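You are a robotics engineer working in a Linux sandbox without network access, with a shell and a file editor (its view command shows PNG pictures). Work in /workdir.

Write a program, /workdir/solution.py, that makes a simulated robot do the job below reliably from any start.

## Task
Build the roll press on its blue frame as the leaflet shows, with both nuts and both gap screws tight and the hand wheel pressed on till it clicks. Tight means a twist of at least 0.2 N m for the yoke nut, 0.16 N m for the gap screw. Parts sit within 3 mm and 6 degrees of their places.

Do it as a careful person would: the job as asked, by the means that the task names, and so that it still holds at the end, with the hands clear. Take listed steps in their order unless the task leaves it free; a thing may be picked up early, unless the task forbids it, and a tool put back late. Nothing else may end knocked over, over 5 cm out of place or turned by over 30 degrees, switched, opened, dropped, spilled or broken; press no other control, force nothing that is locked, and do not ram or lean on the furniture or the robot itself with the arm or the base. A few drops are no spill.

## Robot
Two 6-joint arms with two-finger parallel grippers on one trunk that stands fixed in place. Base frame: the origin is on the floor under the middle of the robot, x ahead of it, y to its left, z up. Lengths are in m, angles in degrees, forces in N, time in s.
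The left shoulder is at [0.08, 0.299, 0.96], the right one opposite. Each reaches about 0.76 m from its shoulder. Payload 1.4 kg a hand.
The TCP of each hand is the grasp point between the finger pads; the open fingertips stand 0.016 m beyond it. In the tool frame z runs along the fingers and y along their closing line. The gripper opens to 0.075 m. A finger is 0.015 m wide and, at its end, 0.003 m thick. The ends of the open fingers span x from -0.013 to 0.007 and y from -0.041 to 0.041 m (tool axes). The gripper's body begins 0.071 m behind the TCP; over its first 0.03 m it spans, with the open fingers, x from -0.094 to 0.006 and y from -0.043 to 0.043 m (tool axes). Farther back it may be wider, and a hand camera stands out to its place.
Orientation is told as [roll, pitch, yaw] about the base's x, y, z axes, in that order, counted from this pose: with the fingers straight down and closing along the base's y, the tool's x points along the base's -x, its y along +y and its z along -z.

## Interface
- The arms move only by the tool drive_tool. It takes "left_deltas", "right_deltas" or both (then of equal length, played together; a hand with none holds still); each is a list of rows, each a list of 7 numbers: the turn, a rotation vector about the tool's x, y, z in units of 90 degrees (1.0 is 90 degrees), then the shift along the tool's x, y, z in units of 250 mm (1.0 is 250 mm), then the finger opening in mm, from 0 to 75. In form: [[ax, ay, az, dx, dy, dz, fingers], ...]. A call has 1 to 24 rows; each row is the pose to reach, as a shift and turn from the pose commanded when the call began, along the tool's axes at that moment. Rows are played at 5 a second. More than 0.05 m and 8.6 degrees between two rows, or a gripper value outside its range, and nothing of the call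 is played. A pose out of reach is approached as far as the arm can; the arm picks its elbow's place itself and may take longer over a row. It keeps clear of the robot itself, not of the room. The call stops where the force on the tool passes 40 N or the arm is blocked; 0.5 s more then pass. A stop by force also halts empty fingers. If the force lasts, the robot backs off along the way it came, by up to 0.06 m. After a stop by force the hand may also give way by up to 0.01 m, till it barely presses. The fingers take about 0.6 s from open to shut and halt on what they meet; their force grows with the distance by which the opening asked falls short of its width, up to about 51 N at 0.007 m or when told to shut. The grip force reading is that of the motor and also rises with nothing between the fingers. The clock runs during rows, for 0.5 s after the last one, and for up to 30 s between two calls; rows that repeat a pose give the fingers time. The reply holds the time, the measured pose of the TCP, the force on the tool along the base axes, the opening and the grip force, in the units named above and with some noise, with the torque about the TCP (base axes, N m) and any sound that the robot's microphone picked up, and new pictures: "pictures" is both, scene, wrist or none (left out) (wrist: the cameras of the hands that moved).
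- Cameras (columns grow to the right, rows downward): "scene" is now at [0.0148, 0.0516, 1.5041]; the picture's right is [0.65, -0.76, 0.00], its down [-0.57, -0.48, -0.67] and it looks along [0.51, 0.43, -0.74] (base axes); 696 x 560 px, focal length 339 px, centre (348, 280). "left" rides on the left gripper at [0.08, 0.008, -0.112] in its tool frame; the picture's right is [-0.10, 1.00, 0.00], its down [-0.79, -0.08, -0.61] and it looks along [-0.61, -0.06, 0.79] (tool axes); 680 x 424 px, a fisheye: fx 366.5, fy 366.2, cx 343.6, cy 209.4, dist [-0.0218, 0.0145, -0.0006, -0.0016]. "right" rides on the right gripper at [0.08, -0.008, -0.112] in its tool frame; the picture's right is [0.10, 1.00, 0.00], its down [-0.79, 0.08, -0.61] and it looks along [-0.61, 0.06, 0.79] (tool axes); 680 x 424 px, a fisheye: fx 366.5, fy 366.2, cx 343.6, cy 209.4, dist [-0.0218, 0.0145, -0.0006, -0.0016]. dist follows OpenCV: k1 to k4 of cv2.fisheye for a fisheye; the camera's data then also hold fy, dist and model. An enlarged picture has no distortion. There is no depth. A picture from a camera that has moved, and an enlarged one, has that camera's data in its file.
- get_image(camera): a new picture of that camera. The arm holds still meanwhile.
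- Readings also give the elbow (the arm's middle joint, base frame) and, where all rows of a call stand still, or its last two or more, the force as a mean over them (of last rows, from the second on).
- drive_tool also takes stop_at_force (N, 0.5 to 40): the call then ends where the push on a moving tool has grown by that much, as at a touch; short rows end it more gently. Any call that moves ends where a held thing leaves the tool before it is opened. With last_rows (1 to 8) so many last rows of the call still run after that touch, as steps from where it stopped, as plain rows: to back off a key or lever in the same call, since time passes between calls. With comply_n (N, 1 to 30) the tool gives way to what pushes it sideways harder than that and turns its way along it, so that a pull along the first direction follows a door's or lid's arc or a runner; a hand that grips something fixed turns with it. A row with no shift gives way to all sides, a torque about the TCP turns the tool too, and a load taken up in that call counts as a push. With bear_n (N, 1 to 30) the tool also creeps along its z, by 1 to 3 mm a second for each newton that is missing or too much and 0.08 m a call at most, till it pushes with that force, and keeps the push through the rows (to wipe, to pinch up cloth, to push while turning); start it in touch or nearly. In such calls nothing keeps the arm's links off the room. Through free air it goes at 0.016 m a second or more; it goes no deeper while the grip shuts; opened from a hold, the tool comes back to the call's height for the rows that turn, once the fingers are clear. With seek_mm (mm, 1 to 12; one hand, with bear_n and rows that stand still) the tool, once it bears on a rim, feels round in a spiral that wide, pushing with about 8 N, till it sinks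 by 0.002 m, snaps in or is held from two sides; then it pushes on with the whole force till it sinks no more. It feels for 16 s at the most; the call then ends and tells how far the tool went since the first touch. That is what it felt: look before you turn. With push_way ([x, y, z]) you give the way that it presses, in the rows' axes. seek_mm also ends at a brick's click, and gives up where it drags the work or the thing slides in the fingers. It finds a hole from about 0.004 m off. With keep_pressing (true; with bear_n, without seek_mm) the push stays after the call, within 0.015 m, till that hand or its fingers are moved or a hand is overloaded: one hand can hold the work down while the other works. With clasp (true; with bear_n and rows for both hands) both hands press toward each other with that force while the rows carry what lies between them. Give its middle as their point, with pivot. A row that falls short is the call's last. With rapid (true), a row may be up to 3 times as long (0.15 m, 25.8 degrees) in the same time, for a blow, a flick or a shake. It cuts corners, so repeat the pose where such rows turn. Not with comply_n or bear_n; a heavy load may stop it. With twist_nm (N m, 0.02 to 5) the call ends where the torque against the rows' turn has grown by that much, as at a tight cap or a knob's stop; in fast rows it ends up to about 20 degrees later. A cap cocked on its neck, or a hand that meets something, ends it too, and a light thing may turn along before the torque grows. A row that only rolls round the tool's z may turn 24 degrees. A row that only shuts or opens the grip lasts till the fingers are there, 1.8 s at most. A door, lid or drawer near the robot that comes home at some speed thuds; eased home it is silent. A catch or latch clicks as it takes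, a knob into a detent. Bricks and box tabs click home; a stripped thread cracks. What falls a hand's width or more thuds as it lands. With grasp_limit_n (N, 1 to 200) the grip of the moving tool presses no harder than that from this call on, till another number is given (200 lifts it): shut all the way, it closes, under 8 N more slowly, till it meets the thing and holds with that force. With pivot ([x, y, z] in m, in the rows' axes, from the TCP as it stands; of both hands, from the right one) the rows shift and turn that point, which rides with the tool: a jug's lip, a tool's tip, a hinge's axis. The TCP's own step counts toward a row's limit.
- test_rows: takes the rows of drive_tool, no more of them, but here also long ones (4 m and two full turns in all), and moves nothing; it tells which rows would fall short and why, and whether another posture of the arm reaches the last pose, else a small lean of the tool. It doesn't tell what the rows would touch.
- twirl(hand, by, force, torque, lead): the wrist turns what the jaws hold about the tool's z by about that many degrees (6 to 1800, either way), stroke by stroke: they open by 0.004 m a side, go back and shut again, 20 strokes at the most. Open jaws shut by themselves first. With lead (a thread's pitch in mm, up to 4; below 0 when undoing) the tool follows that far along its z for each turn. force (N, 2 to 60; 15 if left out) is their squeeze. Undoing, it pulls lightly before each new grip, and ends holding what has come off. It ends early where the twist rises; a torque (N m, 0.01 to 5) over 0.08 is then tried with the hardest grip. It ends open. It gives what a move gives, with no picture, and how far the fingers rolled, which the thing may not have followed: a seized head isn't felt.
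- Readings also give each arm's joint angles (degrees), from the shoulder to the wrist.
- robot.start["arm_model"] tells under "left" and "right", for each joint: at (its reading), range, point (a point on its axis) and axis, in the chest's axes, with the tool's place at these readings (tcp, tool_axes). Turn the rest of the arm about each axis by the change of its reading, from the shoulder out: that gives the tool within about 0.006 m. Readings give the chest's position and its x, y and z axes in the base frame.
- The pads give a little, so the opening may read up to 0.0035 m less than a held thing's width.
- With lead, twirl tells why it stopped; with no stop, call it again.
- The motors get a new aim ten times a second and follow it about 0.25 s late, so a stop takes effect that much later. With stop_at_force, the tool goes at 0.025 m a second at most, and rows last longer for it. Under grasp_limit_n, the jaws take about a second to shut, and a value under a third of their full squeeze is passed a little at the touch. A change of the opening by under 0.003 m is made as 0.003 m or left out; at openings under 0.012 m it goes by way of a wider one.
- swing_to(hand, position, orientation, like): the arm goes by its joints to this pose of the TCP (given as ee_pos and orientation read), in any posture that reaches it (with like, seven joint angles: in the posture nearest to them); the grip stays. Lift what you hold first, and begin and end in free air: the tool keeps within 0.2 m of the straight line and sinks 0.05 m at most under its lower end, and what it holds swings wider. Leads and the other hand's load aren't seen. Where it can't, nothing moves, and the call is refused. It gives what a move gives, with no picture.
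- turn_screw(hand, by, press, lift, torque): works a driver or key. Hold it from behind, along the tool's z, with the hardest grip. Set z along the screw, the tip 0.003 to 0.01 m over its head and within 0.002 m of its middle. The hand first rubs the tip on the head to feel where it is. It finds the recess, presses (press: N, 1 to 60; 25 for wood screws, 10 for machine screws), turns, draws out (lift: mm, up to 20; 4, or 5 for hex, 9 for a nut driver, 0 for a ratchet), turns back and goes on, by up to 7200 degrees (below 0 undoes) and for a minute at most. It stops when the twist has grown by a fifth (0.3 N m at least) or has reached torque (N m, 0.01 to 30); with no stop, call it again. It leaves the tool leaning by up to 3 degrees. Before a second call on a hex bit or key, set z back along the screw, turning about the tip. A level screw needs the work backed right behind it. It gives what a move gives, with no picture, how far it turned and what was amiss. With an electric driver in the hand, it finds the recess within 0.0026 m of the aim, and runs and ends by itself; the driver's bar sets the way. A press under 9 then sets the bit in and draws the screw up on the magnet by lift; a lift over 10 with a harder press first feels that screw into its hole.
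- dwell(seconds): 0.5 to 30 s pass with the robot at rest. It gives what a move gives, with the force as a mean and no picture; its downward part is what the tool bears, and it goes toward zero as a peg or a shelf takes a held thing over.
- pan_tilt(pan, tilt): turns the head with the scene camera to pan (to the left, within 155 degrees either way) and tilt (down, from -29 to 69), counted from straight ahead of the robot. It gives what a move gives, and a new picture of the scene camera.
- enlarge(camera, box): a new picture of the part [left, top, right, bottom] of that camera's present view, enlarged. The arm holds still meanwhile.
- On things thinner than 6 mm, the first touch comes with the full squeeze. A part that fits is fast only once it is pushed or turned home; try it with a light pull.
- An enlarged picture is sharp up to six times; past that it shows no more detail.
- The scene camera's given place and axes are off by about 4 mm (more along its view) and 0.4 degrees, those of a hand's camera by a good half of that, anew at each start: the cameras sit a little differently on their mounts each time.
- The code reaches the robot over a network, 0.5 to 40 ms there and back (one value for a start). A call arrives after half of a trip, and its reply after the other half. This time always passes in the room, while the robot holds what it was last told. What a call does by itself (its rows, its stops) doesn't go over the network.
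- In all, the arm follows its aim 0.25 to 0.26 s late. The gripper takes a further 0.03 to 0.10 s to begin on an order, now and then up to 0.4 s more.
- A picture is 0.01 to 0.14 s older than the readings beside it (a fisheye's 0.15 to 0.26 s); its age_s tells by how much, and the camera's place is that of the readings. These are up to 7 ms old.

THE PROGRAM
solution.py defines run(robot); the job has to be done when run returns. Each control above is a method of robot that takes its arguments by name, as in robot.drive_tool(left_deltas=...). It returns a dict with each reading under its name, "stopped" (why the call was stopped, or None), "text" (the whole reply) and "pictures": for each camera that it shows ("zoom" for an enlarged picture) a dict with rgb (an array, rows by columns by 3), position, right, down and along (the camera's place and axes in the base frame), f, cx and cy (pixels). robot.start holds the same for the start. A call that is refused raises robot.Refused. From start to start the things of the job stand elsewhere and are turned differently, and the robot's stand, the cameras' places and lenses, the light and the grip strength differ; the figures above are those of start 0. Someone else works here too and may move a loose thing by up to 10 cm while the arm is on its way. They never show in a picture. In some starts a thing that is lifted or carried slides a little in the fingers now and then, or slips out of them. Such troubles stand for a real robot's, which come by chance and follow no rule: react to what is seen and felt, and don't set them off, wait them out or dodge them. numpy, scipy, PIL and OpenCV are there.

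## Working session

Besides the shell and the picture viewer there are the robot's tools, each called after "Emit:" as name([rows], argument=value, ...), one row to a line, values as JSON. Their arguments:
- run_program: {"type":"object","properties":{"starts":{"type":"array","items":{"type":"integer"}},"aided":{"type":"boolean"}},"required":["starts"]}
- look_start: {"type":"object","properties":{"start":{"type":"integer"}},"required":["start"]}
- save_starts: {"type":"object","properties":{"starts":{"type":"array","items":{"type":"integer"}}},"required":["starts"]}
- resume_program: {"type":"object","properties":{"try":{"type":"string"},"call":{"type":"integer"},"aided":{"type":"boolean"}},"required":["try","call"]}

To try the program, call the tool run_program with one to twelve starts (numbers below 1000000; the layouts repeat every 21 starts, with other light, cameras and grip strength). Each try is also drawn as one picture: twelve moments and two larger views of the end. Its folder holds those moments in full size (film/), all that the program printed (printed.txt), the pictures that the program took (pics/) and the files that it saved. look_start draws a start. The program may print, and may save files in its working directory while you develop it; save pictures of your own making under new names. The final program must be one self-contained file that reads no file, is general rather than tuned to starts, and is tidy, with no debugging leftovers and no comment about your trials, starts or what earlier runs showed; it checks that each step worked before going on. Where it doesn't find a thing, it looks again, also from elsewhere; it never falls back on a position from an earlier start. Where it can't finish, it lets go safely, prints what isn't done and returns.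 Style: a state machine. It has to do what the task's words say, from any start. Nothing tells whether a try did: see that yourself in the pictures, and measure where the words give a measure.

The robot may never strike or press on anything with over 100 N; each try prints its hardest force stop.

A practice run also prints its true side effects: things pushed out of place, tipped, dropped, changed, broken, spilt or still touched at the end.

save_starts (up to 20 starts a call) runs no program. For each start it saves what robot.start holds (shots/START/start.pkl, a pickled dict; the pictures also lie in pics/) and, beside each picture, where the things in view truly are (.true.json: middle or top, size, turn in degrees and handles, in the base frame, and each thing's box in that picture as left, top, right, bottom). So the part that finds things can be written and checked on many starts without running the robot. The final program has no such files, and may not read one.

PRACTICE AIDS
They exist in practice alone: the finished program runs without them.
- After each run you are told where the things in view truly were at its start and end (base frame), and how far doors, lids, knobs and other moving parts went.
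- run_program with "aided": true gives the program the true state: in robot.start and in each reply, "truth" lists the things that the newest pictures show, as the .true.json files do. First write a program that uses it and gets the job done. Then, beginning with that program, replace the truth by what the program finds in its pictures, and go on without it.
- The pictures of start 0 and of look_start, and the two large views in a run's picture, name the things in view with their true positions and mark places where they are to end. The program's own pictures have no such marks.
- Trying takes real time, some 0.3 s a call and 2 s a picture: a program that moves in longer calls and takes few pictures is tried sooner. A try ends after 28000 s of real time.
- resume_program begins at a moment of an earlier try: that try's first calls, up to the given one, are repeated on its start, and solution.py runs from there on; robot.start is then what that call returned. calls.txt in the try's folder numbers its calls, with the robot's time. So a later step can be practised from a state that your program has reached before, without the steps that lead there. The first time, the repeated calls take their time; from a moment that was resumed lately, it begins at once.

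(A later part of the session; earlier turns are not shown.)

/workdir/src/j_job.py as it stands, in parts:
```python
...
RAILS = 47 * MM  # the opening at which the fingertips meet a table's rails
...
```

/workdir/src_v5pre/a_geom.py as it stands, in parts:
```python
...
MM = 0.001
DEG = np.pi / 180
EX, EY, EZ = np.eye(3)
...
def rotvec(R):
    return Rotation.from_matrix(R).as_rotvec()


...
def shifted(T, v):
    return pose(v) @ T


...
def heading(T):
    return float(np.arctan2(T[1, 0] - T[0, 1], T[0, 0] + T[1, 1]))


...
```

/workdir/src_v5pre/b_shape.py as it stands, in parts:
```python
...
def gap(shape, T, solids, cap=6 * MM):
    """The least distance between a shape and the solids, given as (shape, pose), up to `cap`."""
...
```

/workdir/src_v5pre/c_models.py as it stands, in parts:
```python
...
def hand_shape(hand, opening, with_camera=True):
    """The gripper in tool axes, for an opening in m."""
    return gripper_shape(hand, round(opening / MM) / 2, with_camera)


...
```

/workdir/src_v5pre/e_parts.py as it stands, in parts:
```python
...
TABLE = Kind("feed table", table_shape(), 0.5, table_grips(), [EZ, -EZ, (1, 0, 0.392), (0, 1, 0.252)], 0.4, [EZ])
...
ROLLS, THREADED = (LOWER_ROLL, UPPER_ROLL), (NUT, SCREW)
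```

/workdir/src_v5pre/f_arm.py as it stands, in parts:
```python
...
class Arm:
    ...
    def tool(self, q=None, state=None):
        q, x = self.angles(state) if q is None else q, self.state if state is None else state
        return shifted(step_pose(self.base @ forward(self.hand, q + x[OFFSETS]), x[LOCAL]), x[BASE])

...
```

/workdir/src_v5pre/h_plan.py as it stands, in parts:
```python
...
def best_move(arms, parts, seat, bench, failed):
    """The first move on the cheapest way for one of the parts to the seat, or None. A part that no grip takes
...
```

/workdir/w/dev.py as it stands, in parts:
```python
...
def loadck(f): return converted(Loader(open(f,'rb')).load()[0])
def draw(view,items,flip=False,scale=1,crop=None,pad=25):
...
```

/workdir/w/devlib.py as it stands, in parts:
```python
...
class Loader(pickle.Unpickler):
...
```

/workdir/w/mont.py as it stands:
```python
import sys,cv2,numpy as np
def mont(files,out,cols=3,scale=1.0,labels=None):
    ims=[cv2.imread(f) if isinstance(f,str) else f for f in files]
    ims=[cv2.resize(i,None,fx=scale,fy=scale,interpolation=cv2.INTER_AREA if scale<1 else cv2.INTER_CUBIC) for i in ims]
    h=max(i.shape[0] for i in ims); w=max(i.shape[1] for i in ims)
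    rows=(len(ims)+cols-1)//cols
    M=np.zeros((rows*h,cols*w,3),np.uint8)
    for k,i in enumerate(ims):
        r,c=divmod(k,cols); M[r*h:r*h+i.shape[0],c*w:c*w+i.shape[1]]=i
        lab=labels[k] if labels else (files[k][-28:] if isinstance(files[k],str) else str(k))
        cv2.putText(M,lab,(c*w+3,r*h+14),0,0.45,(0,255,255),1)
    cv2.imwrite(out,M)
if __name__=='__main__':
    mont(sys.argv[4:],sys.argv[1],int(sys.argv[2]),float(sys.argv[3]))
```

```bash
cd /workdir && export OMP_NUM_THREADS=1; python3 w/k.py 4 0.6 061_start246:615,637,651,655,662,683,692,712; cp w/m1.png w/m2.png; ls runs/061_start242/v*.pkl; ls runs/061_start242/pics | head -30; grep "stock" runs/061_start242/notes.txt | head -1 | cut -c250-900; grep -n "def nut_shape" -A12 src/c_models.py; grep -n "def roll_shape" -A18 src/c_models.py
```

```text
runs/061_start242/v0012.pkl
runs/061_start242/v0059.pkl
runs/061_start242/v0067.pkl
runs/061_start242/v0071.pkl
runs/061_start242/v0153.pkl
runs/061_start242/v0163.pkl
runs/061_start242/v0173.pkl
runs/061_start242/v0183.pkl
runs/061_start242/v0193.pkl
runs/061_start242/v0203.pkl
runs/061_start242/v0213.pkl
000_left.json
000_left.png
000_right.json
000_right.png
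000_scene.json
000_scene.png
003_scene.json
003_scene.png
004_zoom.json
004_zoom.png
005_zoom.json
005_zoom.png
006_zoom.json
006_zoom.png
007_zoom.json
007_zoom.png
008_zoom.json
008_zoom.png
009_zoom.json
009_zoom.png
010_zoom.json
010_zoom.png
011_zoom.json
011_zoom.png
012_zoom.json
012_zoom.png
013_zoom.json
013_zoom.png
015_zoom.json
015_zoom.png
 ('half b', [-176, -15], 0.83), ('hand w', [-88, -211], 0.78), ('gap sc', [-2, -364], 0.75), ('gap sc', [11, -423], 0.75), ('half b', [-198, -312], 0.75, [-0.0, 0.0, -1.0]), ('feed t', [60, -266], 0.74), ('upper ', [-84, 292], 0.58), ('lower ', [-156, 286], 0.58)]
105:def nut_shape():
106-    s = Shape(0.8)
107-    s.rod((0, 0, 0), EZ, 6, 7.6, "bronze", (0.4, 0))
108-    s.rod((0, 0, 6), EZ, NUT_HIGH - 6, 11.6, "bronze")
109-    s.ring(np.array([0, 0, NUT_HIGH]), EZ, 4.5, (0, 1), (-1, 0), "bronze", owner=FREE)
110-    return s.done()
111-
112-
113-def screw_shape():
114-    s = Shape(1.2)
115-    s.rod((0, 0, 0), EZ, KNOB_FOOT, 3.9, "steel", (0.8, 0))
116-    s.star((0, 0, KNOB_FOOT), EZ, SCREW_HIGH - KNOB_FOOT, 15.6, 1.65, 12, "red")
117-    return s.done()
57:def roll_shape(long_end):
58-    s = Shape(1.6)
59-    s.rod((0, -35.4, 0), EY, 70.8, 16.4, "steel", (0.7, 0.7))
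60-    for i in (-1, 1):
61-        s.rod((0, i * 35.4, 0), i * EY, 17.6, 9, "steel")
62-        s.ring(np.array([0, i * 35.5, 0]), i * EY, 9.1, (0, 1), (1, 0), "steel", owner=FREE)
63-        s.rod((0, i * 53, 0), i * EY, 28, 6.8, "steel")
64-    s.rod((0, 81, 0), EY, 9, 14.2, "black")
65-    tooth = np.array([(13.5, -1.4), (16, -1.4), (18.1, -0.35), (18.1, 0.35), (16, 1.4), (13.5, 1.4)])
66-    for a in np.arange(TEETH) * 2 * np.pi / TEETH:
67-        s.prism(tooth @ rot(a * EZ)[:2, :2], 81, 90, "black", axes=(0, 2, 1))
68-    if long_end:
69-        s.rod((0, -81, 0), -EY, SHAFT_END - 81, 6, "steel", (0, 1))
70-    return s.done()
71-
72-
73-def shaft_shape():
74-    s = Shape(1.0)
75-    s.rod((0, -86, 0), -EY, SHAFT_END - 86, 6, "steel", (0, 1))
```

View /workdir/w/m2.png

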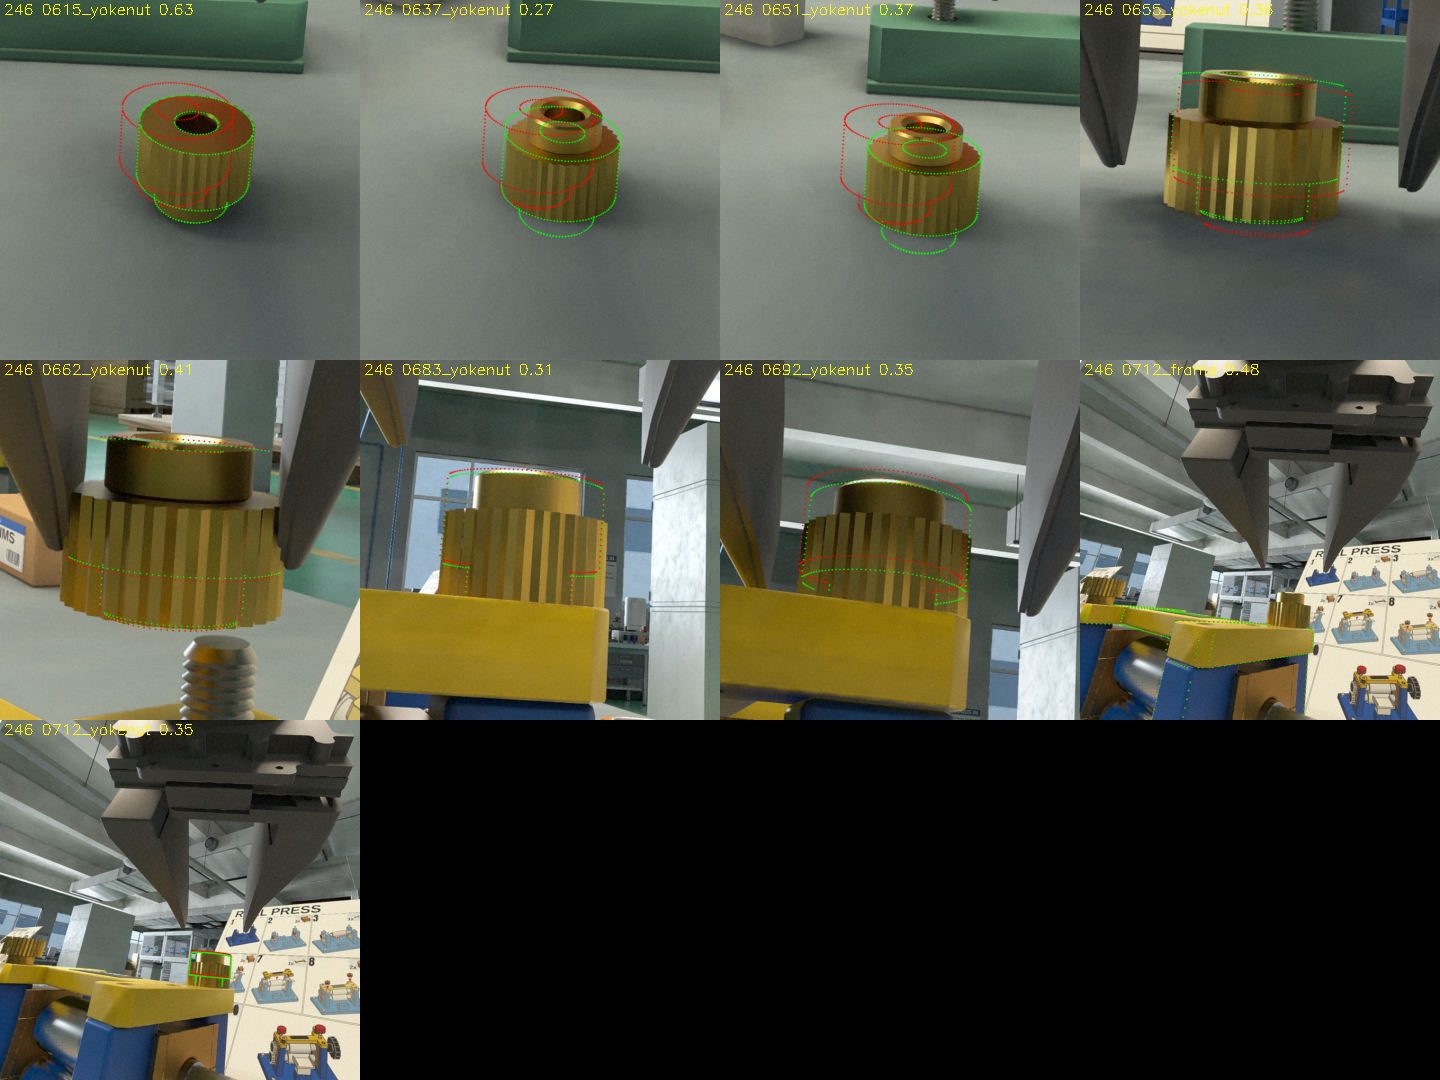

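View /workdir/runs/061_start242/film.png

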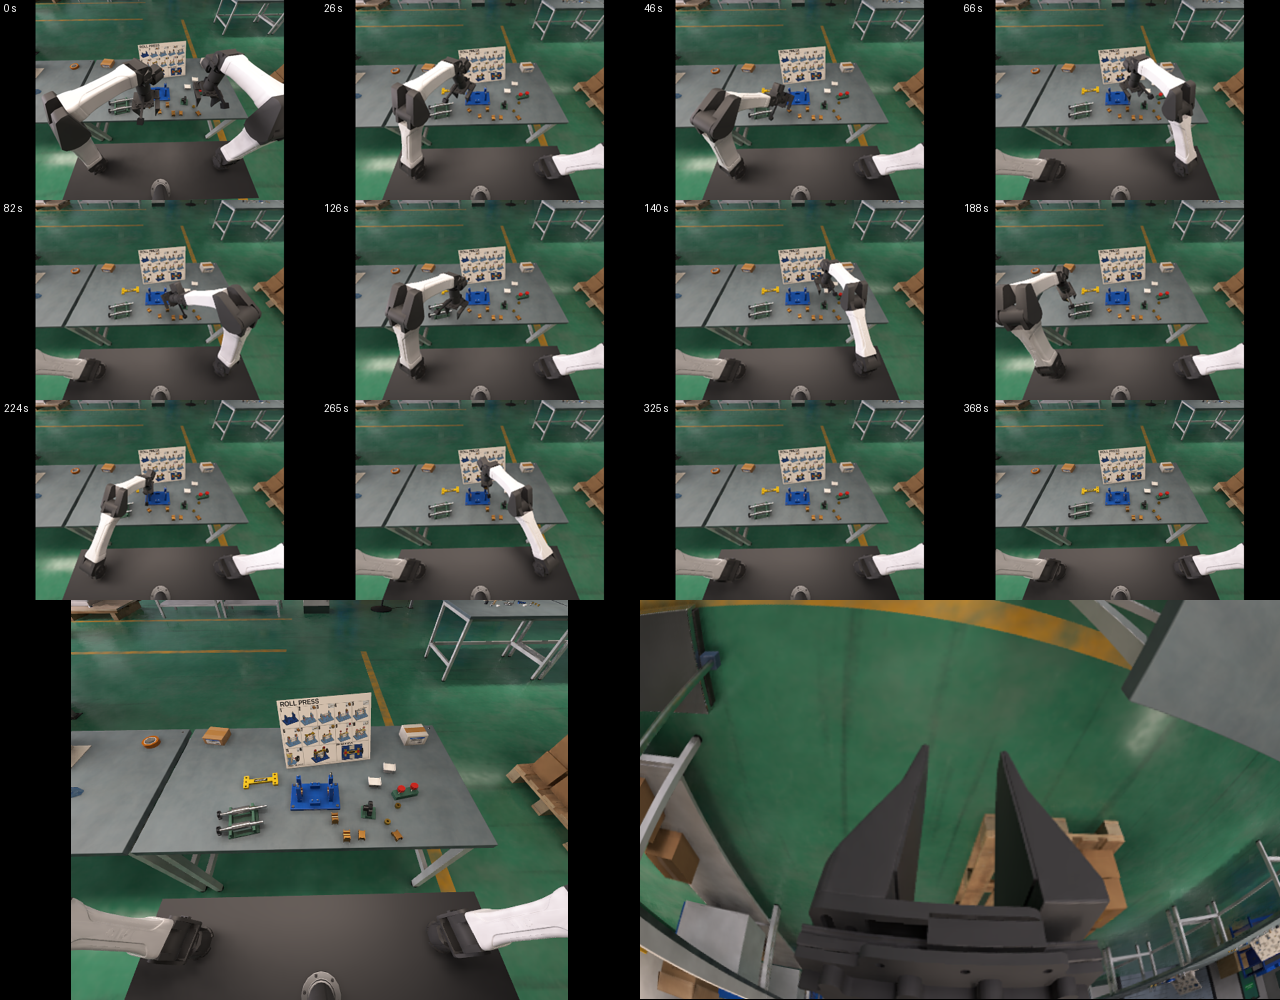

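```bash
cd /workdir && cat > w/t106.py <<'E'
exec(open('/workdir/w/dev.py').read())
r='runs/061_start242/'
print(sorted(os.path.basename(f) for f in glob.glob(r+'c00[5-7]*.ck')))
for ck in ('c0051_search.ck','c0073_choose.ck','c0155_choose.ck'):
    job=loadck(r+ck)
    print(ck,[(p.kind.name[:5],(p.T[:3,3]/MM).round().tolist(),round(heading(p.T)/DEG),p.stand is not None,round(float(p.merit),2)) for p in job.bench.parts if p.kind in ROLLS])
    print('  stands',[((T[:2,3]/MM).round().tolist(),round(heading(T)/DEG)) for s,T in job.bench.stands])
job=loadck(r+'c0073_choose.ck')
vs=Loader(open(r+'v0071.pkl','rb')).load()
v=vs[0]; v.rgb=cv2.imdecode(v.rgb,1)
im=draw(v,[(p.kind.shape,p.T) for p in job.bench.parts if p.kind in ROLLS],True,2)
cv2.imwrite('w/m1.png',im)
job=loadck(r+'c0155_choose.ck')
seat=job.seats[0]; parts=[p for p in job.bench.parts if p.kind is seat.kind]
print(best_move(job.arms,parts,seat,job.bench,[]))
for i in range(len(job.bench.stands)):
    keep=job.bench.stands; job.bench.stands=keep[:i]+keep[i+1:]
    print(i,best_move(job.arms,parts,seat,job.bench,[]) is not None); job.bench.stands=keep
E
export OMP_NUM_THREADS=1; python3 w/t106.py; grep -n "RACK\|CRADLE\|SCREW_BLOCK" src/c_models.py; grep -n "def rack" -A14 src/c_models.py
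```

```text
['c0051_choose.ck', 'c0051_search.ck', 'c0073_choose.ck', 'c0073_pick.ck']
c0051_search.ck [('upper', [-85.0, 297.0, 31.0], 13, True, 0.58), ('lower', [-155.0, 282.0, 31.0], 12, True, 0.58)]
  stands [([-90.0, -227.0], -10), ([-2.0, -364.0], -17), ([11.0, -423.0], 13), ([-85.0, 297.0], 13), ([-155.0, 282.0], 12)]
c0073_choose.ck [('upper', [-93.0, 289.0, 31.0], 12, True, 0.59), ('lower', [-176.0, 332.0, 31.0], -175, True, 0.5)]
  stands [([-90.0, -227.0], -10), ([-2.0, -364.0], -17), ([11.0, -423.0], 13), ([-85.0, 297.0], 13), ([-155.0, 282.0], 12), ([-176.0, 333.0], -175)]
c0155_choose.ck [('lower', [-155.0, 282.0, 31.0], 12, True, 0.58), ('upper', [-85.0, 297.0, 31.0], 13, True, 0.58)]
  stands [([-90.0, -227.0], -10), ([-2.0, -364.0], -17), ([11.0, -423.0], 13), ([-85.0, 297.0], 13), ([-155.0, 282.0], 12), ([-176.0, 333.0], -175)]
None
0 False
1 False
2 False
3 False
4 False
5 True
147:RACK = block_shape(((-36, 36), (-55, 55), (0, 5)), *[((-36, 36), y, (5, 23)) for y in mirrored(38, 50)],
149:SCREW_BLOCK = block_shape(((-19, 19), (-19, 19), (0, 26)))
150:CRADLE = block_shape(((-28, 28), (-20, 34), (0, 4)), ((-27, 27), (-7, 21), (4, 18)))
```

View /workdir/w/m1.png

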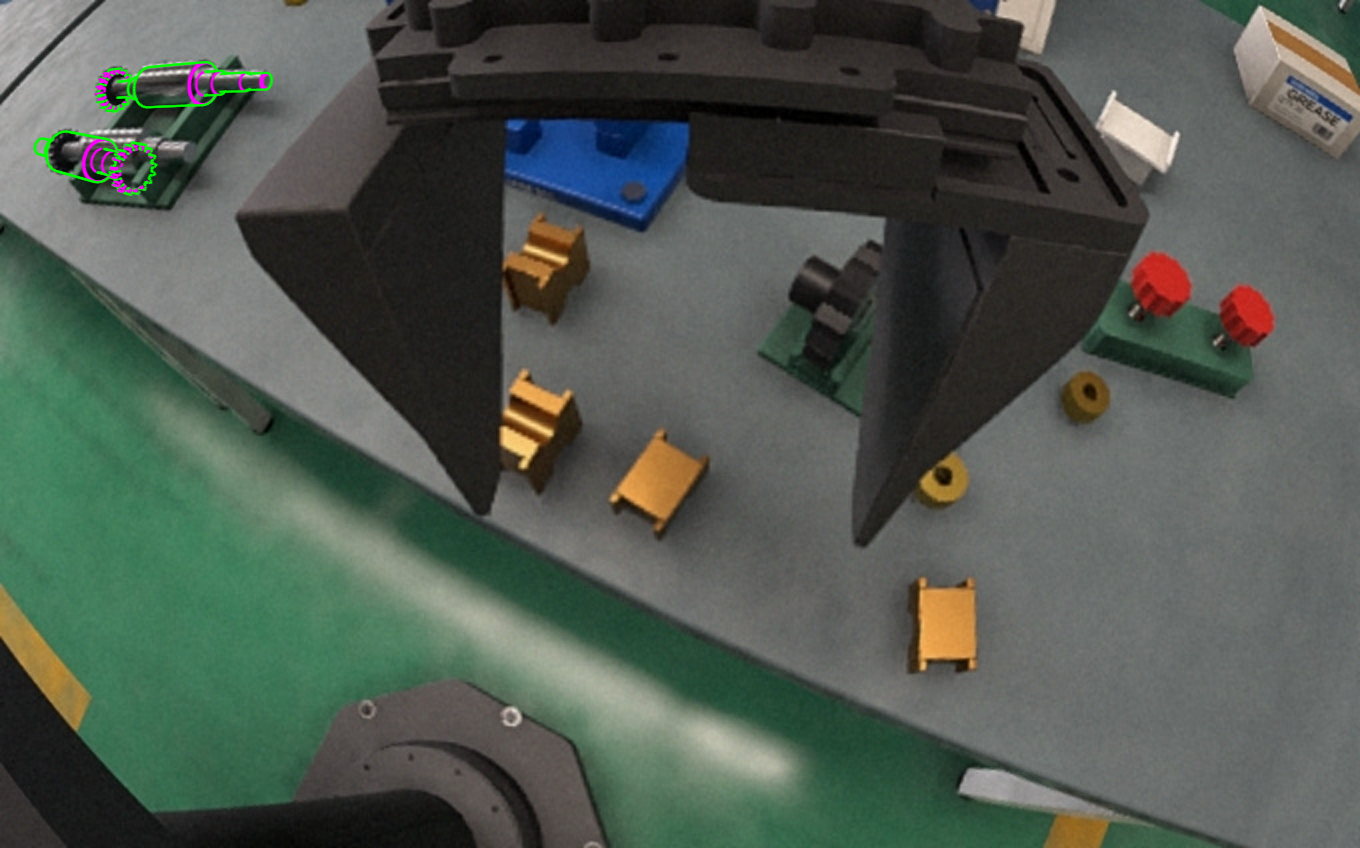

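```bash
cd /workdir && cat > w/t107.py <<'E'
exec(open('/workdir/w/dev.py').read())
for r in sys.argv[1:]:
    r,_,k=r.partition(':'); k=int(k or 0)
    d=f'runs/{r}/'; txt=open(d+'notes.txt').read().splitlines()
    n=int([l for l in txt if l.endswith('== pat rear feed table')][k][1:].split()[0])
    job=loadck(f'{d}c{n:04d}_pat.ck'); arm,seat,give=job.move.arm,job.move.seat,job.move.give
    hand, aside = hand_shape(arm.hand, RAILS), np.sign(seat.T[0, 3]) * 3 * MM * EX
    touch=next(x for x in range(60) if gap(hand, shifted(seat.T, aside + x * MM * EZ) @ give, [(TABLE.shape, seat.T)]) > 0)
    print(r,arm.hand,'touch',touch)
    for e in pickle.load(open(d+'log.pkl','rb')):
        if n-1<=e['n']<=n+9 and e['tag'] in('grip','follow','wait'):
            arm.state=e['state']; T=arm.tool(e['angles']); G=seat.T@give
            s=f"{e['n']} {e['tag']:6s} at {(T-G)[:3,3]/MM} rot {rotvec(T[:3,:3]@G[:3,:3].T)/DEG} q {e['angles'][1:4]/DEG} w {e['width']/MM:.1f} F {e['wrench'][:3].round(1)}"
            if 'route' in e: s+=f" want {(arm.tool(e['route'][-1])-G)[:3,3]/MM} {e['route'][-1][1:4]/DEG}"
            print(s)
            if e['tag']=='follow' and len(e['route'])>6: break
E
export OMP_NUM_THREADS=1; python3 w/t107.py 061_start250 061_start250:1 061_start251 061_start241 061_start247 061_start249 061_start240 | sed 's/  */ /g'
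```

```text
061_start250 left touch 3
973 grip at [ 0.06 1.1 -2.19] rot [ 0.67 1.11 -0. ] q [77.76 22.96 36.07] w 56.9 F [-0.7 -0. 0.8]
974 follow at [ 0.91 0.61 -1.15] rot [ 0.38 0.44 -0.09] q [75.7 27.27 33.06] w 56.7 F [ 3.5 -4.7 1.3] want [ 3.07 -0.19 8.94] [76.34 23.94 35.21]
975 grip at [ 4.76 -1.9 22.56] rot [-0.53 -1.01 -0.08] q [75.01 24.11 35.21] w 52.9 F [-0.8 0.2 -0.2]
976 grip at [ 2.64 0.68 15.8 ] rot [ 0.05 -0.13 -0.09] q [75.19 24.77 35.38] w 57.1 F [ 0.3 -0.5 0.3]
977 follow at [ 4.87 -0.68 19.37] rot [-0.56 -0.85 0.19] q [74.99 24.77 34.78] w 57.1 F [-1.4 1.2 0.3] want [ 2.98 -0. 13.99] [75.47 24.64 35.18]
978 grip at [ 1.77 1.24 10.72] rot [0.06 0.14 0.21] q [75.07 26. 34.63] w 47.0 F [ 0.4 -0.2 -0.2]
979 follow at [ 7.71 -0.96 18.55] rot [-0.2 -1.29 0.17] q [77.01 21.09 36.09] w 47.0 F [ 1.9 -1.2 -0.3] want [0.29 2.01 1.98] [75.85 26. 34.63]
980 follow at [ 5.3 1.05 70.46] rot [ 0.59 -7.59 -0.02] q [62.67 41.5 24.01] w 47.0 F [ 2.7 -2.6 0.7] want [ 5.91 -0.58 73.33] [62.38 41.68 23.59]
061_start250 left touch 3
1092 grip at [-0.63 1.54 6.42] rot [0.41 0.26 0.5 ] q [73.59 30. 32.74] w 56.9 F [-3.3 2.2 0.7]
1093 follow at [ 4.06 -1.43 11.97] rot [-0.01 -0.6 0.23] q [75.33 25.72 34.21] w 56.9 F [ 0. -0.5 0.1] want [ 2.95 -0.1 8.88] [75.19 26.4 34.15]
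1094 grip at [ 4.88 -0.73 5.02] rot [ 0.21 -0.77 0.5 ] q [75.6 26.82 32.81] w 46.8 F [ 2.6 -1.3 0.7]
1095 follow at [ 7.9 -0.42 9.86] rot [ 0.02 -1.75 0.88] q [75.19 27.1 32.01] w 46.8 F [-3.2 0.9 0.1] want [ 4.33 -0.42 1.98] [75.87 26.82 32.81]
1096 follow at [ 5.47 0.51 74.31] rot [ 0.12 -7.92 0.12] q [62.09 42.1 23.8 ] w 46.8 F [ 1.1 0.1 -0. ] want [ 5.57 -0.36 72.97] [62.14 42.33 23.41]
061_start251 left touch 2
1020 grip at [ 0.93 -0.02 5.65] rot [0.32 0.35 0.32] q [74.52 29.72 31.23] w 56.7 F [ 0.3 -0.4 0.1]
1021 follow at [ 1.75 -1.8 1.36] rot [-0. 0.18 -0.35] q [74.5 30.89 29.62] w 56.7 F [ 3.2 -2. -0.5] want [ 2.99 -0.01 7.97] [74.35 29.78 30.76]
1022 grip at [ 1.72 -1.72 6.87] rot [-0.03 0.18 -0.33] q [74.32 30. 30.69] w 52.8 F [ 0.4 -0.4 -0.1]
1023 grip at [ 1.73 -1.05 7.06] rot [ 0.13 0.14 -0.2 ] q [74.26 30.08 30.7 ] w 56.9 F [-1.5 0.8 -0.5]
1024 follow at [ 1.27 -0.41 6.26] rot [ 0.32 0.56 -0.09] q [75.09 28.32 32.13] w 56.7 F [ 2.8 -3.4 2. ] want [ 2.99 -0.01 12.97] [74.35 28.62 31.91]
1025 grip at [ 1.48 -0.6 5.95] rot [ 0.26 0.47 -0.12] q [74.98 28.67 31.77] w 46.8 F [ 2.1 -1.2 -0.3]
1026 follow at [ 4.45 -1.44 3.26] rot [0.23 0.03 0.1 ] q [76.71 26.02 32.31] w 46.8 F [-2.4 1.7 -1.1] want [ 0.55 -0.08 0.96] [75.43 28.67 31.77]
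1027 follow at [ 6.67 0.5 73.53] rot [ 0.09 -8.25 0.4 ] q [62.12 44.09 20.6 ] w 46.8 F [ 0.6 -1.1 -0.5] want [ 5.82 -0.08 73.6 ] [62. 44.14 20.83]
061_start241 left touch 7
945 grip at [0.39 0.45 5.35] rot [0.52 0.33 0.4 ] q [71.53 35.41 29.18] w 57.1 F [ 2.4 -1.3 0.6]
946 follow at [ 6.12 -1.75 25.8 ] rot [-0.5 -1.11 0.03] q [70.89 32.91 30.44] w 57.1 F [ 1.9 -0.9 0.2] want [ 2.95 -0.05 12.94] [71.4 34.17 29.89]
947 grip at [ 5.27 -1.17 23.93] rot [-0.35 -0.87 0.08] q [70.88 33.21 30.44] w 47.0 F [ 1.3 -0.6 0.4]
948 follow at [ 3.47 -0.11 11.93] rot [ 0.13 -0.06 0.08] q [71.81 33.58 30.08] w 47.0 F [-4.1 2.8 -0.7] want [2.22 0.61 6.02] [72.5 33.21 30.44]
949 follow at [ 6.42 -1.16 73.74] rot [ 0.08 -8.2 0.14] q [60.64 46.38 20.39] w 47.0 F [ 1.1 -1.7 0.4] want [ 5.71 -0.3 72.81] [60.36 47.01 20.19]
061_start247 left touch 5
1011 grip at [ 2.24 -0.34 0.14] rot [-0.96 -0.82 0.52] q [77.29 23.59 32.89] w 56.7 F [-5.4 3.4 2.6]
1012 follow at [ 6.24 -1.55 23.09] rot [-1.23 -2.64 -0.07] q [74.61 24.81 32.3 ] w 57.0 F [-3.2 2.1 1.1] want [ 3.29 -0.24 11. ] [75.66 24.74 32.71]
1013 grip at [ 7.71 -2.41 25.46] rot [-1.4 -2.95 -0.06] q [75.08 23.49 32.79] w 46.8 F [-0.4 0.5 0.2]
1014 follow at [ 3.63 1.93 -1. ] rot [ 0.46 -0.79 0.33] q [78.47 21.39 34.31] w 46.8 F [-7.4 3.7 1.4] want [ 4.65 -0.71 4.39] [76.86 23.76 32.65]
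1016 follow at [ 9.12 -0.6 70.37] rot [ 0.2 -7.79 0.3 ] q [64.95 36.21 26.07] w 46.8 F [ 2.7 -1.5 0.4] want [ 7.94 -1.7 73.58] [64.1 37.26 25.56]
061_start249 left touch 3
963 grip at [-0.6 1.12 4.29] rot [ 0.19 0.76 -0.07] q [73.52 31.23 32.21] w 56.8 F [-2.6 1.5 0.2]
964 follow at [ 8.09 -1.3 18.74] rot [-0.31 -1.52 0.36] q [74.73 26.79 33.15] w 56.8 F [ 0.4 -0.9 -0.1] want [ 2.89 -0.09 8.92] [74.33 28.96 32.87]
965 grip at [3.53 0.97 4.52] rot [ 0.46 -0.11 0.25] q [74.95 28.73 32.59] w 46.8 F [ 1.5 -0.8 -0.1]
966 follow at [5.02 1.73 3.4 ] rot [ 0.56 -0.63 0.65] q [74.87 29.4 31.61] w 46.8 F [-3.3 1.6 -0.1] want [3.04 1.21 1.98] [75.18 28.73 32.59]
967 follow at [ 6.02 0.13 70.96] rot [ 0.14 -7.94 0.06] q [62.1 43.8 22.5] w 46.8 F [ 2.1 -0.4 -0.1] want [ 5.48 -0.31 73.25] [61.77 43.95 22.58]
061_start240 right touch 3
982 grip at [ 2.4 -0.41 1.85] rot [ 0.72 -0.94 0.5 ] q [74.26 30.82 25.53] w 56.7 F [3.2 2.1 1.6]
984 follow at [13.12 6.59 25.22] rot [ 2.28 -3.97 0.1 ] q [75.39 25.1 26.8 ] w 56.7 F [1. 1. 3.6] want [3.59 0.3 9.1 ] [76.68 24.11 30.35]
985 grip at [ 4.73 -0.48 4.85] rot [ 0.1 -1.31 -0.18] q [75.53 27.73 27.41] w 46.7 F [-1.7 -1.4 0.1]
986 follow at [ 4.58 -1.22 -0.22] rot [-0.23 -1.14 -0.24] q [76.05 27.72 27.19] w 46.7 F [-3.4 -2.5 -0.4] want [ 4.28 -0.77 2.04] [75.79 27.73 27.41]
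988 follow at [ 7.9 0.75 77.33] rot [ 0.45 -8.49 -0.05] q [62.94 40.79 19.67] w 46.7 F [ 0.7 -0.2 0.8] want [ 7.38 0.81 73.93] [63.76 39.58 20.72]
```

```bash
cd /workdir && awk '/== carry rear feed/{f=1} /== choose front/{f=0} f' runs/061_start244/notes.txt | grep -v "settled" | cut -c1-120 | head -64; grep -h -A12 "== insert.*yoke nut" runs/061_*/notes.txt | grep dive | awk -F']' '{print $3}' | awk '{printf "%s ", $1}'; echo; grep -h "TROUBLE\|STOPPED" runs/061_*/notes.txt | grep -v "no arm can\|not tight" | sed 's/^\[[0-9]* [0-9]*s\] //' | cut -c1-90 | sort | uniq -c | sort -rn
```

```text
[938 1988s] == carry rear feed table
[941 1994s]   locate 0.74 [ 0.77 -1.74  1.11  0.26  0.01 -0.2 ] chi 2.7
[942 1994s] held 0.47 75 [ 0.44 -1.08  0.6   0.04  0.32  0.15]
[942 1994s] == slide_on rear feed table
[946 2003s]   locate 0.58 [ 0.73  3.05  0.61 -0.03  0.04  0.03] chi 2.4
[949 2009s]   locate 0.57 [-1.71  0.97 -0.23 -0.04 -0.06  0.04] chi 0.6
[949 2009s] lined [ 2.67  2.1  20.07  1.32 -0.97  0.22] 25.374 
[950 2012s]   swept [ 4.66  3.24 10.38  1.33 -0.98  0.09] 22.982 [-2.  -0.9  2.6] 
[952 2013s]   locate 0.64 [ 0.23  0.28 -1.23  0.05 -0.05  0.01] chi 0.4
[952 2013s] dive [ 4.49  3.   11.59  1.28 -0.96  0.09] -1.981 [-1.66 -0.69  2.27] 
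[956 2019s]   locate 0.51 [ 0.96 -1.46  0.8   0.02  0.02 -0.11] chi 0.9
[959 2024s]   locate 0.49 [-0.54  0.91 -0.01 -0.01  0.01  0.02] chi 0.3
[962 2030s]   locate 0.62 [-0.29  0.3   1.    0.03 -0.06 -0.  ] chi 0.3
[962 2030s] lined [ 1.13  0.11 10.76  0.37 -0.57  0.06] 25.575 
[963 2033s]   swept [ 5.17  2.21  9.25  0.7  -1.26 -0.04] 23.201 [1.4 0.6 5.1] 
[965 2034s]   locate 0.52 [ 0.19  0.36 -1.11 -0.03  0.04 -0.03] chi 0.3
[965 2034s] dive [ 4.95  1.91 10.4   0.73 -1.29 -0.02] -0.794 [1.65 1.29 4.46] 
[969 2043s]   locate 0.66 [ 0.59 -2.21  1.33  0.14 -0.03 -0.21] chi 2.2
[970 2043s] held 0.4 63 [ 0.18  0.43 -0.12 -0.01 -0.02  0.35]
[973 2050s]   locate 0.61 [-0.24  1.99  0.64 -0.   -0.03  0.02] chi 1.0
[973 2050s] lined [ 0.58 -1.16 10.57  0.52 -0.23 -0.06] 23.322 
[974 2054s]   swept [ 7.62  2.44  2.19  1.25 -1.71 -0.2 ] 24.396 [ 1.6  0.8 -0.4] 
[976 2054s]   locate 0.46 [-1.48  1.89 -0.98 -0.01  0.02  0.  ] chi 2.4
[976 2054s] dive [ 9.04  0.55  3.08  1.25 -1.71 -0.19] 6.529 [ 2.51  0.89 -0.1 ] 
[979 2059s]   locate 0.63 [ 2.   -2.45  0.01 -0.01  0.01 -0.18] chi 1.7
[982 2065s]   locate 0.46 [ 0.6  -1.11  1.08 -0.03  0.01  0.01] chi 0.5
[986 2071s]   locate 0.58 [ 1.2  -1.31 -0.06  0.02 -0.02 -0.12] chi 0.6
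[989 2074s]   locate 0.58 [ 0.04 -0.39 -0.05 -0.02 -0.06 -0.03] chi 0.2
[992 2079s]   locate 0.62 [-1.42  1.95  0.45  0.07 -0.02  0.08] chi 1.3
[992 2079s] lined [-0.4  -1.83 10.46  0.25 -0.27  0.  ] 26.119 
[993 2082s]   swept [ 0.83 -0.5   8.24  0.4  -0.27  0.03] 23.595 [-2.5 -1.3  1.1] 
[994 2084s]   swept [ 2.36  0.55  8.36  0.61 -0.57  0.03] 22.982 [-2.2 -1.7  1.5] 
[995 2085s]   swept [ 4.95  1.76  8.38  0.91 -1.18 -0.07] 23.339 [-2.7 -2.   1.9] 
[997 2086s]   locate 0.52 [ 0.39  0.03 -1.78 -0.03  0.02 -0.05] chi 0.5
[997 2086s] dive [ 4.53  1.74 10.17  0.94 -1.19 -0.04] -0.559 [-2.82 -1.56  1.23] 
[1001 2092s]   locate 0.59 [ 0.94 -0.52  1.85  0.06 -0.04 -0.05] chi 0.8
[1001 2092s] lined [-0.55  0.73 10.13  0.2  -0.66 -0.25] 24.509 
[1002 2096s]   swept [ 2.98  1.83  7.96  0.33 -1.33 -0.36] 23.39 [1.4 2.3 5.8] 
[1003 2097s]   swept [ 3.26  1.62  7.62  0.29 -1.39 -0.42] 23.383 [-3.   -1.09  1.3 ] 
[1004 2098s]   swept [ 3.74  1.81  7.79  0.35 -1.53 -0.45] 23.731 [-2.7 -1.6  0.1] 
[1005 2099s]   swept [ 6.4   2.93  7.72  0.57 -2.13 -0.47] 23.704 [-4.3  -1.89  1.1 ] 
[1007 2100s]   locate 0.5 [-0.3  -0.29 -2.   -0.    0.03 -0.04] chi 0.6
[1007 2100s] dive [ 6.62  3.36  9.73  0.6  -2.13 -0.41] -0.115 [-3.23 -2.01  0.84] 
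[1011 2106s]   locate 0.61 [-0.84  1.43  1.81  0.01 -0.02  0.05] chi 1.0
[1011 2106s] lined [-0.2  -1.89 10.09  0.23 -0.17  0.39] 25.613 
[1012 2109s]   swept [ 7.37  2.54  8.54  1.06 -1.62  0.33] 22.891 [0.6 1.4 4.5] 
[1014 2110s]   locate 0.5 [ 0.25  0.36 -1.19 -0.01  0.01 -0.02] chi 0.3
[1014 2110s] dive [ 7.21  2.17  9.74  1.08 -1.68  0.33] -0.127 [1.39 1.01 4.99] 
[1018 2117s]   locate 0.6 [-0.66  0.49  0.76 -0.01 -0.02  0.02] chi 0.2
[1021 2120s]   locate 0.61 [ 0.1  -0.07  0.59  0.04 -0.01 -0.04] chi 0.2
[1021 2120s] lined [-0.93 -1.62  9.96  0.52  0.03 -0.36] 24.383 
[1022 2123s]   swept [ 7.15  3.56  7.74  1.53 -1.49 -0.44] 21.016 [-1.7 -1.4  1.1] 
[1023 2124s]   swept [ 8.87  4.06 -0.89  1.68 -1.96 -0.56] 24.476 [-1.1 -1.2 -1.7] 
[1025 2126s]   locate 0.47 [-0.11  1.44 -0.69 -0.08 -0.   -0.02] chi 1.4
[1025 2126s] dive [ 8.9   2.54 -0.11  1.72 -1.93 -0.55] 9.727 [-2.16 -1.68 -0.83] 
[1029 2135s]   locate 0.73 [ 0.52 -3.21  0.7   0.12  0.01 -0.21] chi 3.0
[1030 2135s] held 0.38 63 [ 0.69 -0.12  0.06 -0.12 -0.47  0.04]
[1031 2135s] held 0.79 118 [-2.87  0.58  0.34 -0.17 -4.45 -0.06]
[1031 2135s] revised [ 3.37 -0.09 -3.94  0.42 -2.89  0.21] None
[1031 2135s] TROUBLE the rear feed table has slid in the fingers
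[1031 2135s] == recover rear feed table
[1031 2135s] == put_back rear feed table
[1033 2139s] == carry rear feed table
[1034 2145s] == lay_down rear feed table
2.524 2.863 2.948 2.679 2.851 2.615 2.808 2.656 2.988 2.286 2.747 10.459 2.663 2.135 2.286 2.831 2.171 2.734 2.672 2.463 2.668 1.781 
      7 TROUBLE a part slipped out of the fingers
      6 STOPPED drive_tool stopped in row 5 (right hand): the arm was blocked; the commanded pose 
      5 STOPPED drive_tool stopped in row 7 (right hand): the arm was blocked; the commanded pose 
      4 STOPPED drive_tool stopped in row 6 (right hand): the held thing left the tool; the comman
      3 STOPPED drive_tool stopped in row 8 (right hand): the arm was blocked; the commanded pose 
      2 TROUBLE the feed table is not where it was seen
      2 TROUBLE the double bearing is not where it was seen
      2 STOPPED drive_tool stopped in row 7 (left hand): the held thing left the tool; the command
      2 STOPPED drive_tool stopped in row 6 (right hand): the arm was blocked; the commanded pose 
      1 TROUBLE the yoke nut is not where it was seen
      1 TROUBLE the yoke is not seen in the fingers
      1 TROUBLE the upper roll is not where it was seen
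      1 TROUBLE the rear feed table has slid in the fingers
      1 TROUBLE the half bearing is not where it was seen
      1 TROUBLE the fingers do not get round the feed table
      1 STOPPED dwell stopped (right hand): the arm was blocked (hand on something outside); the c
      1 STOPPED drive_tool stopped in row 9 (right hand): the arm was blocked; the commanded pose 
      1 STOPPED drive_tool stopped in row 8 (right hand): the held thing left the tool; the comman
      1 STOPPED drive_tool stopped in row 20 (left hand): the arm was blocked; the commanded pose 
```

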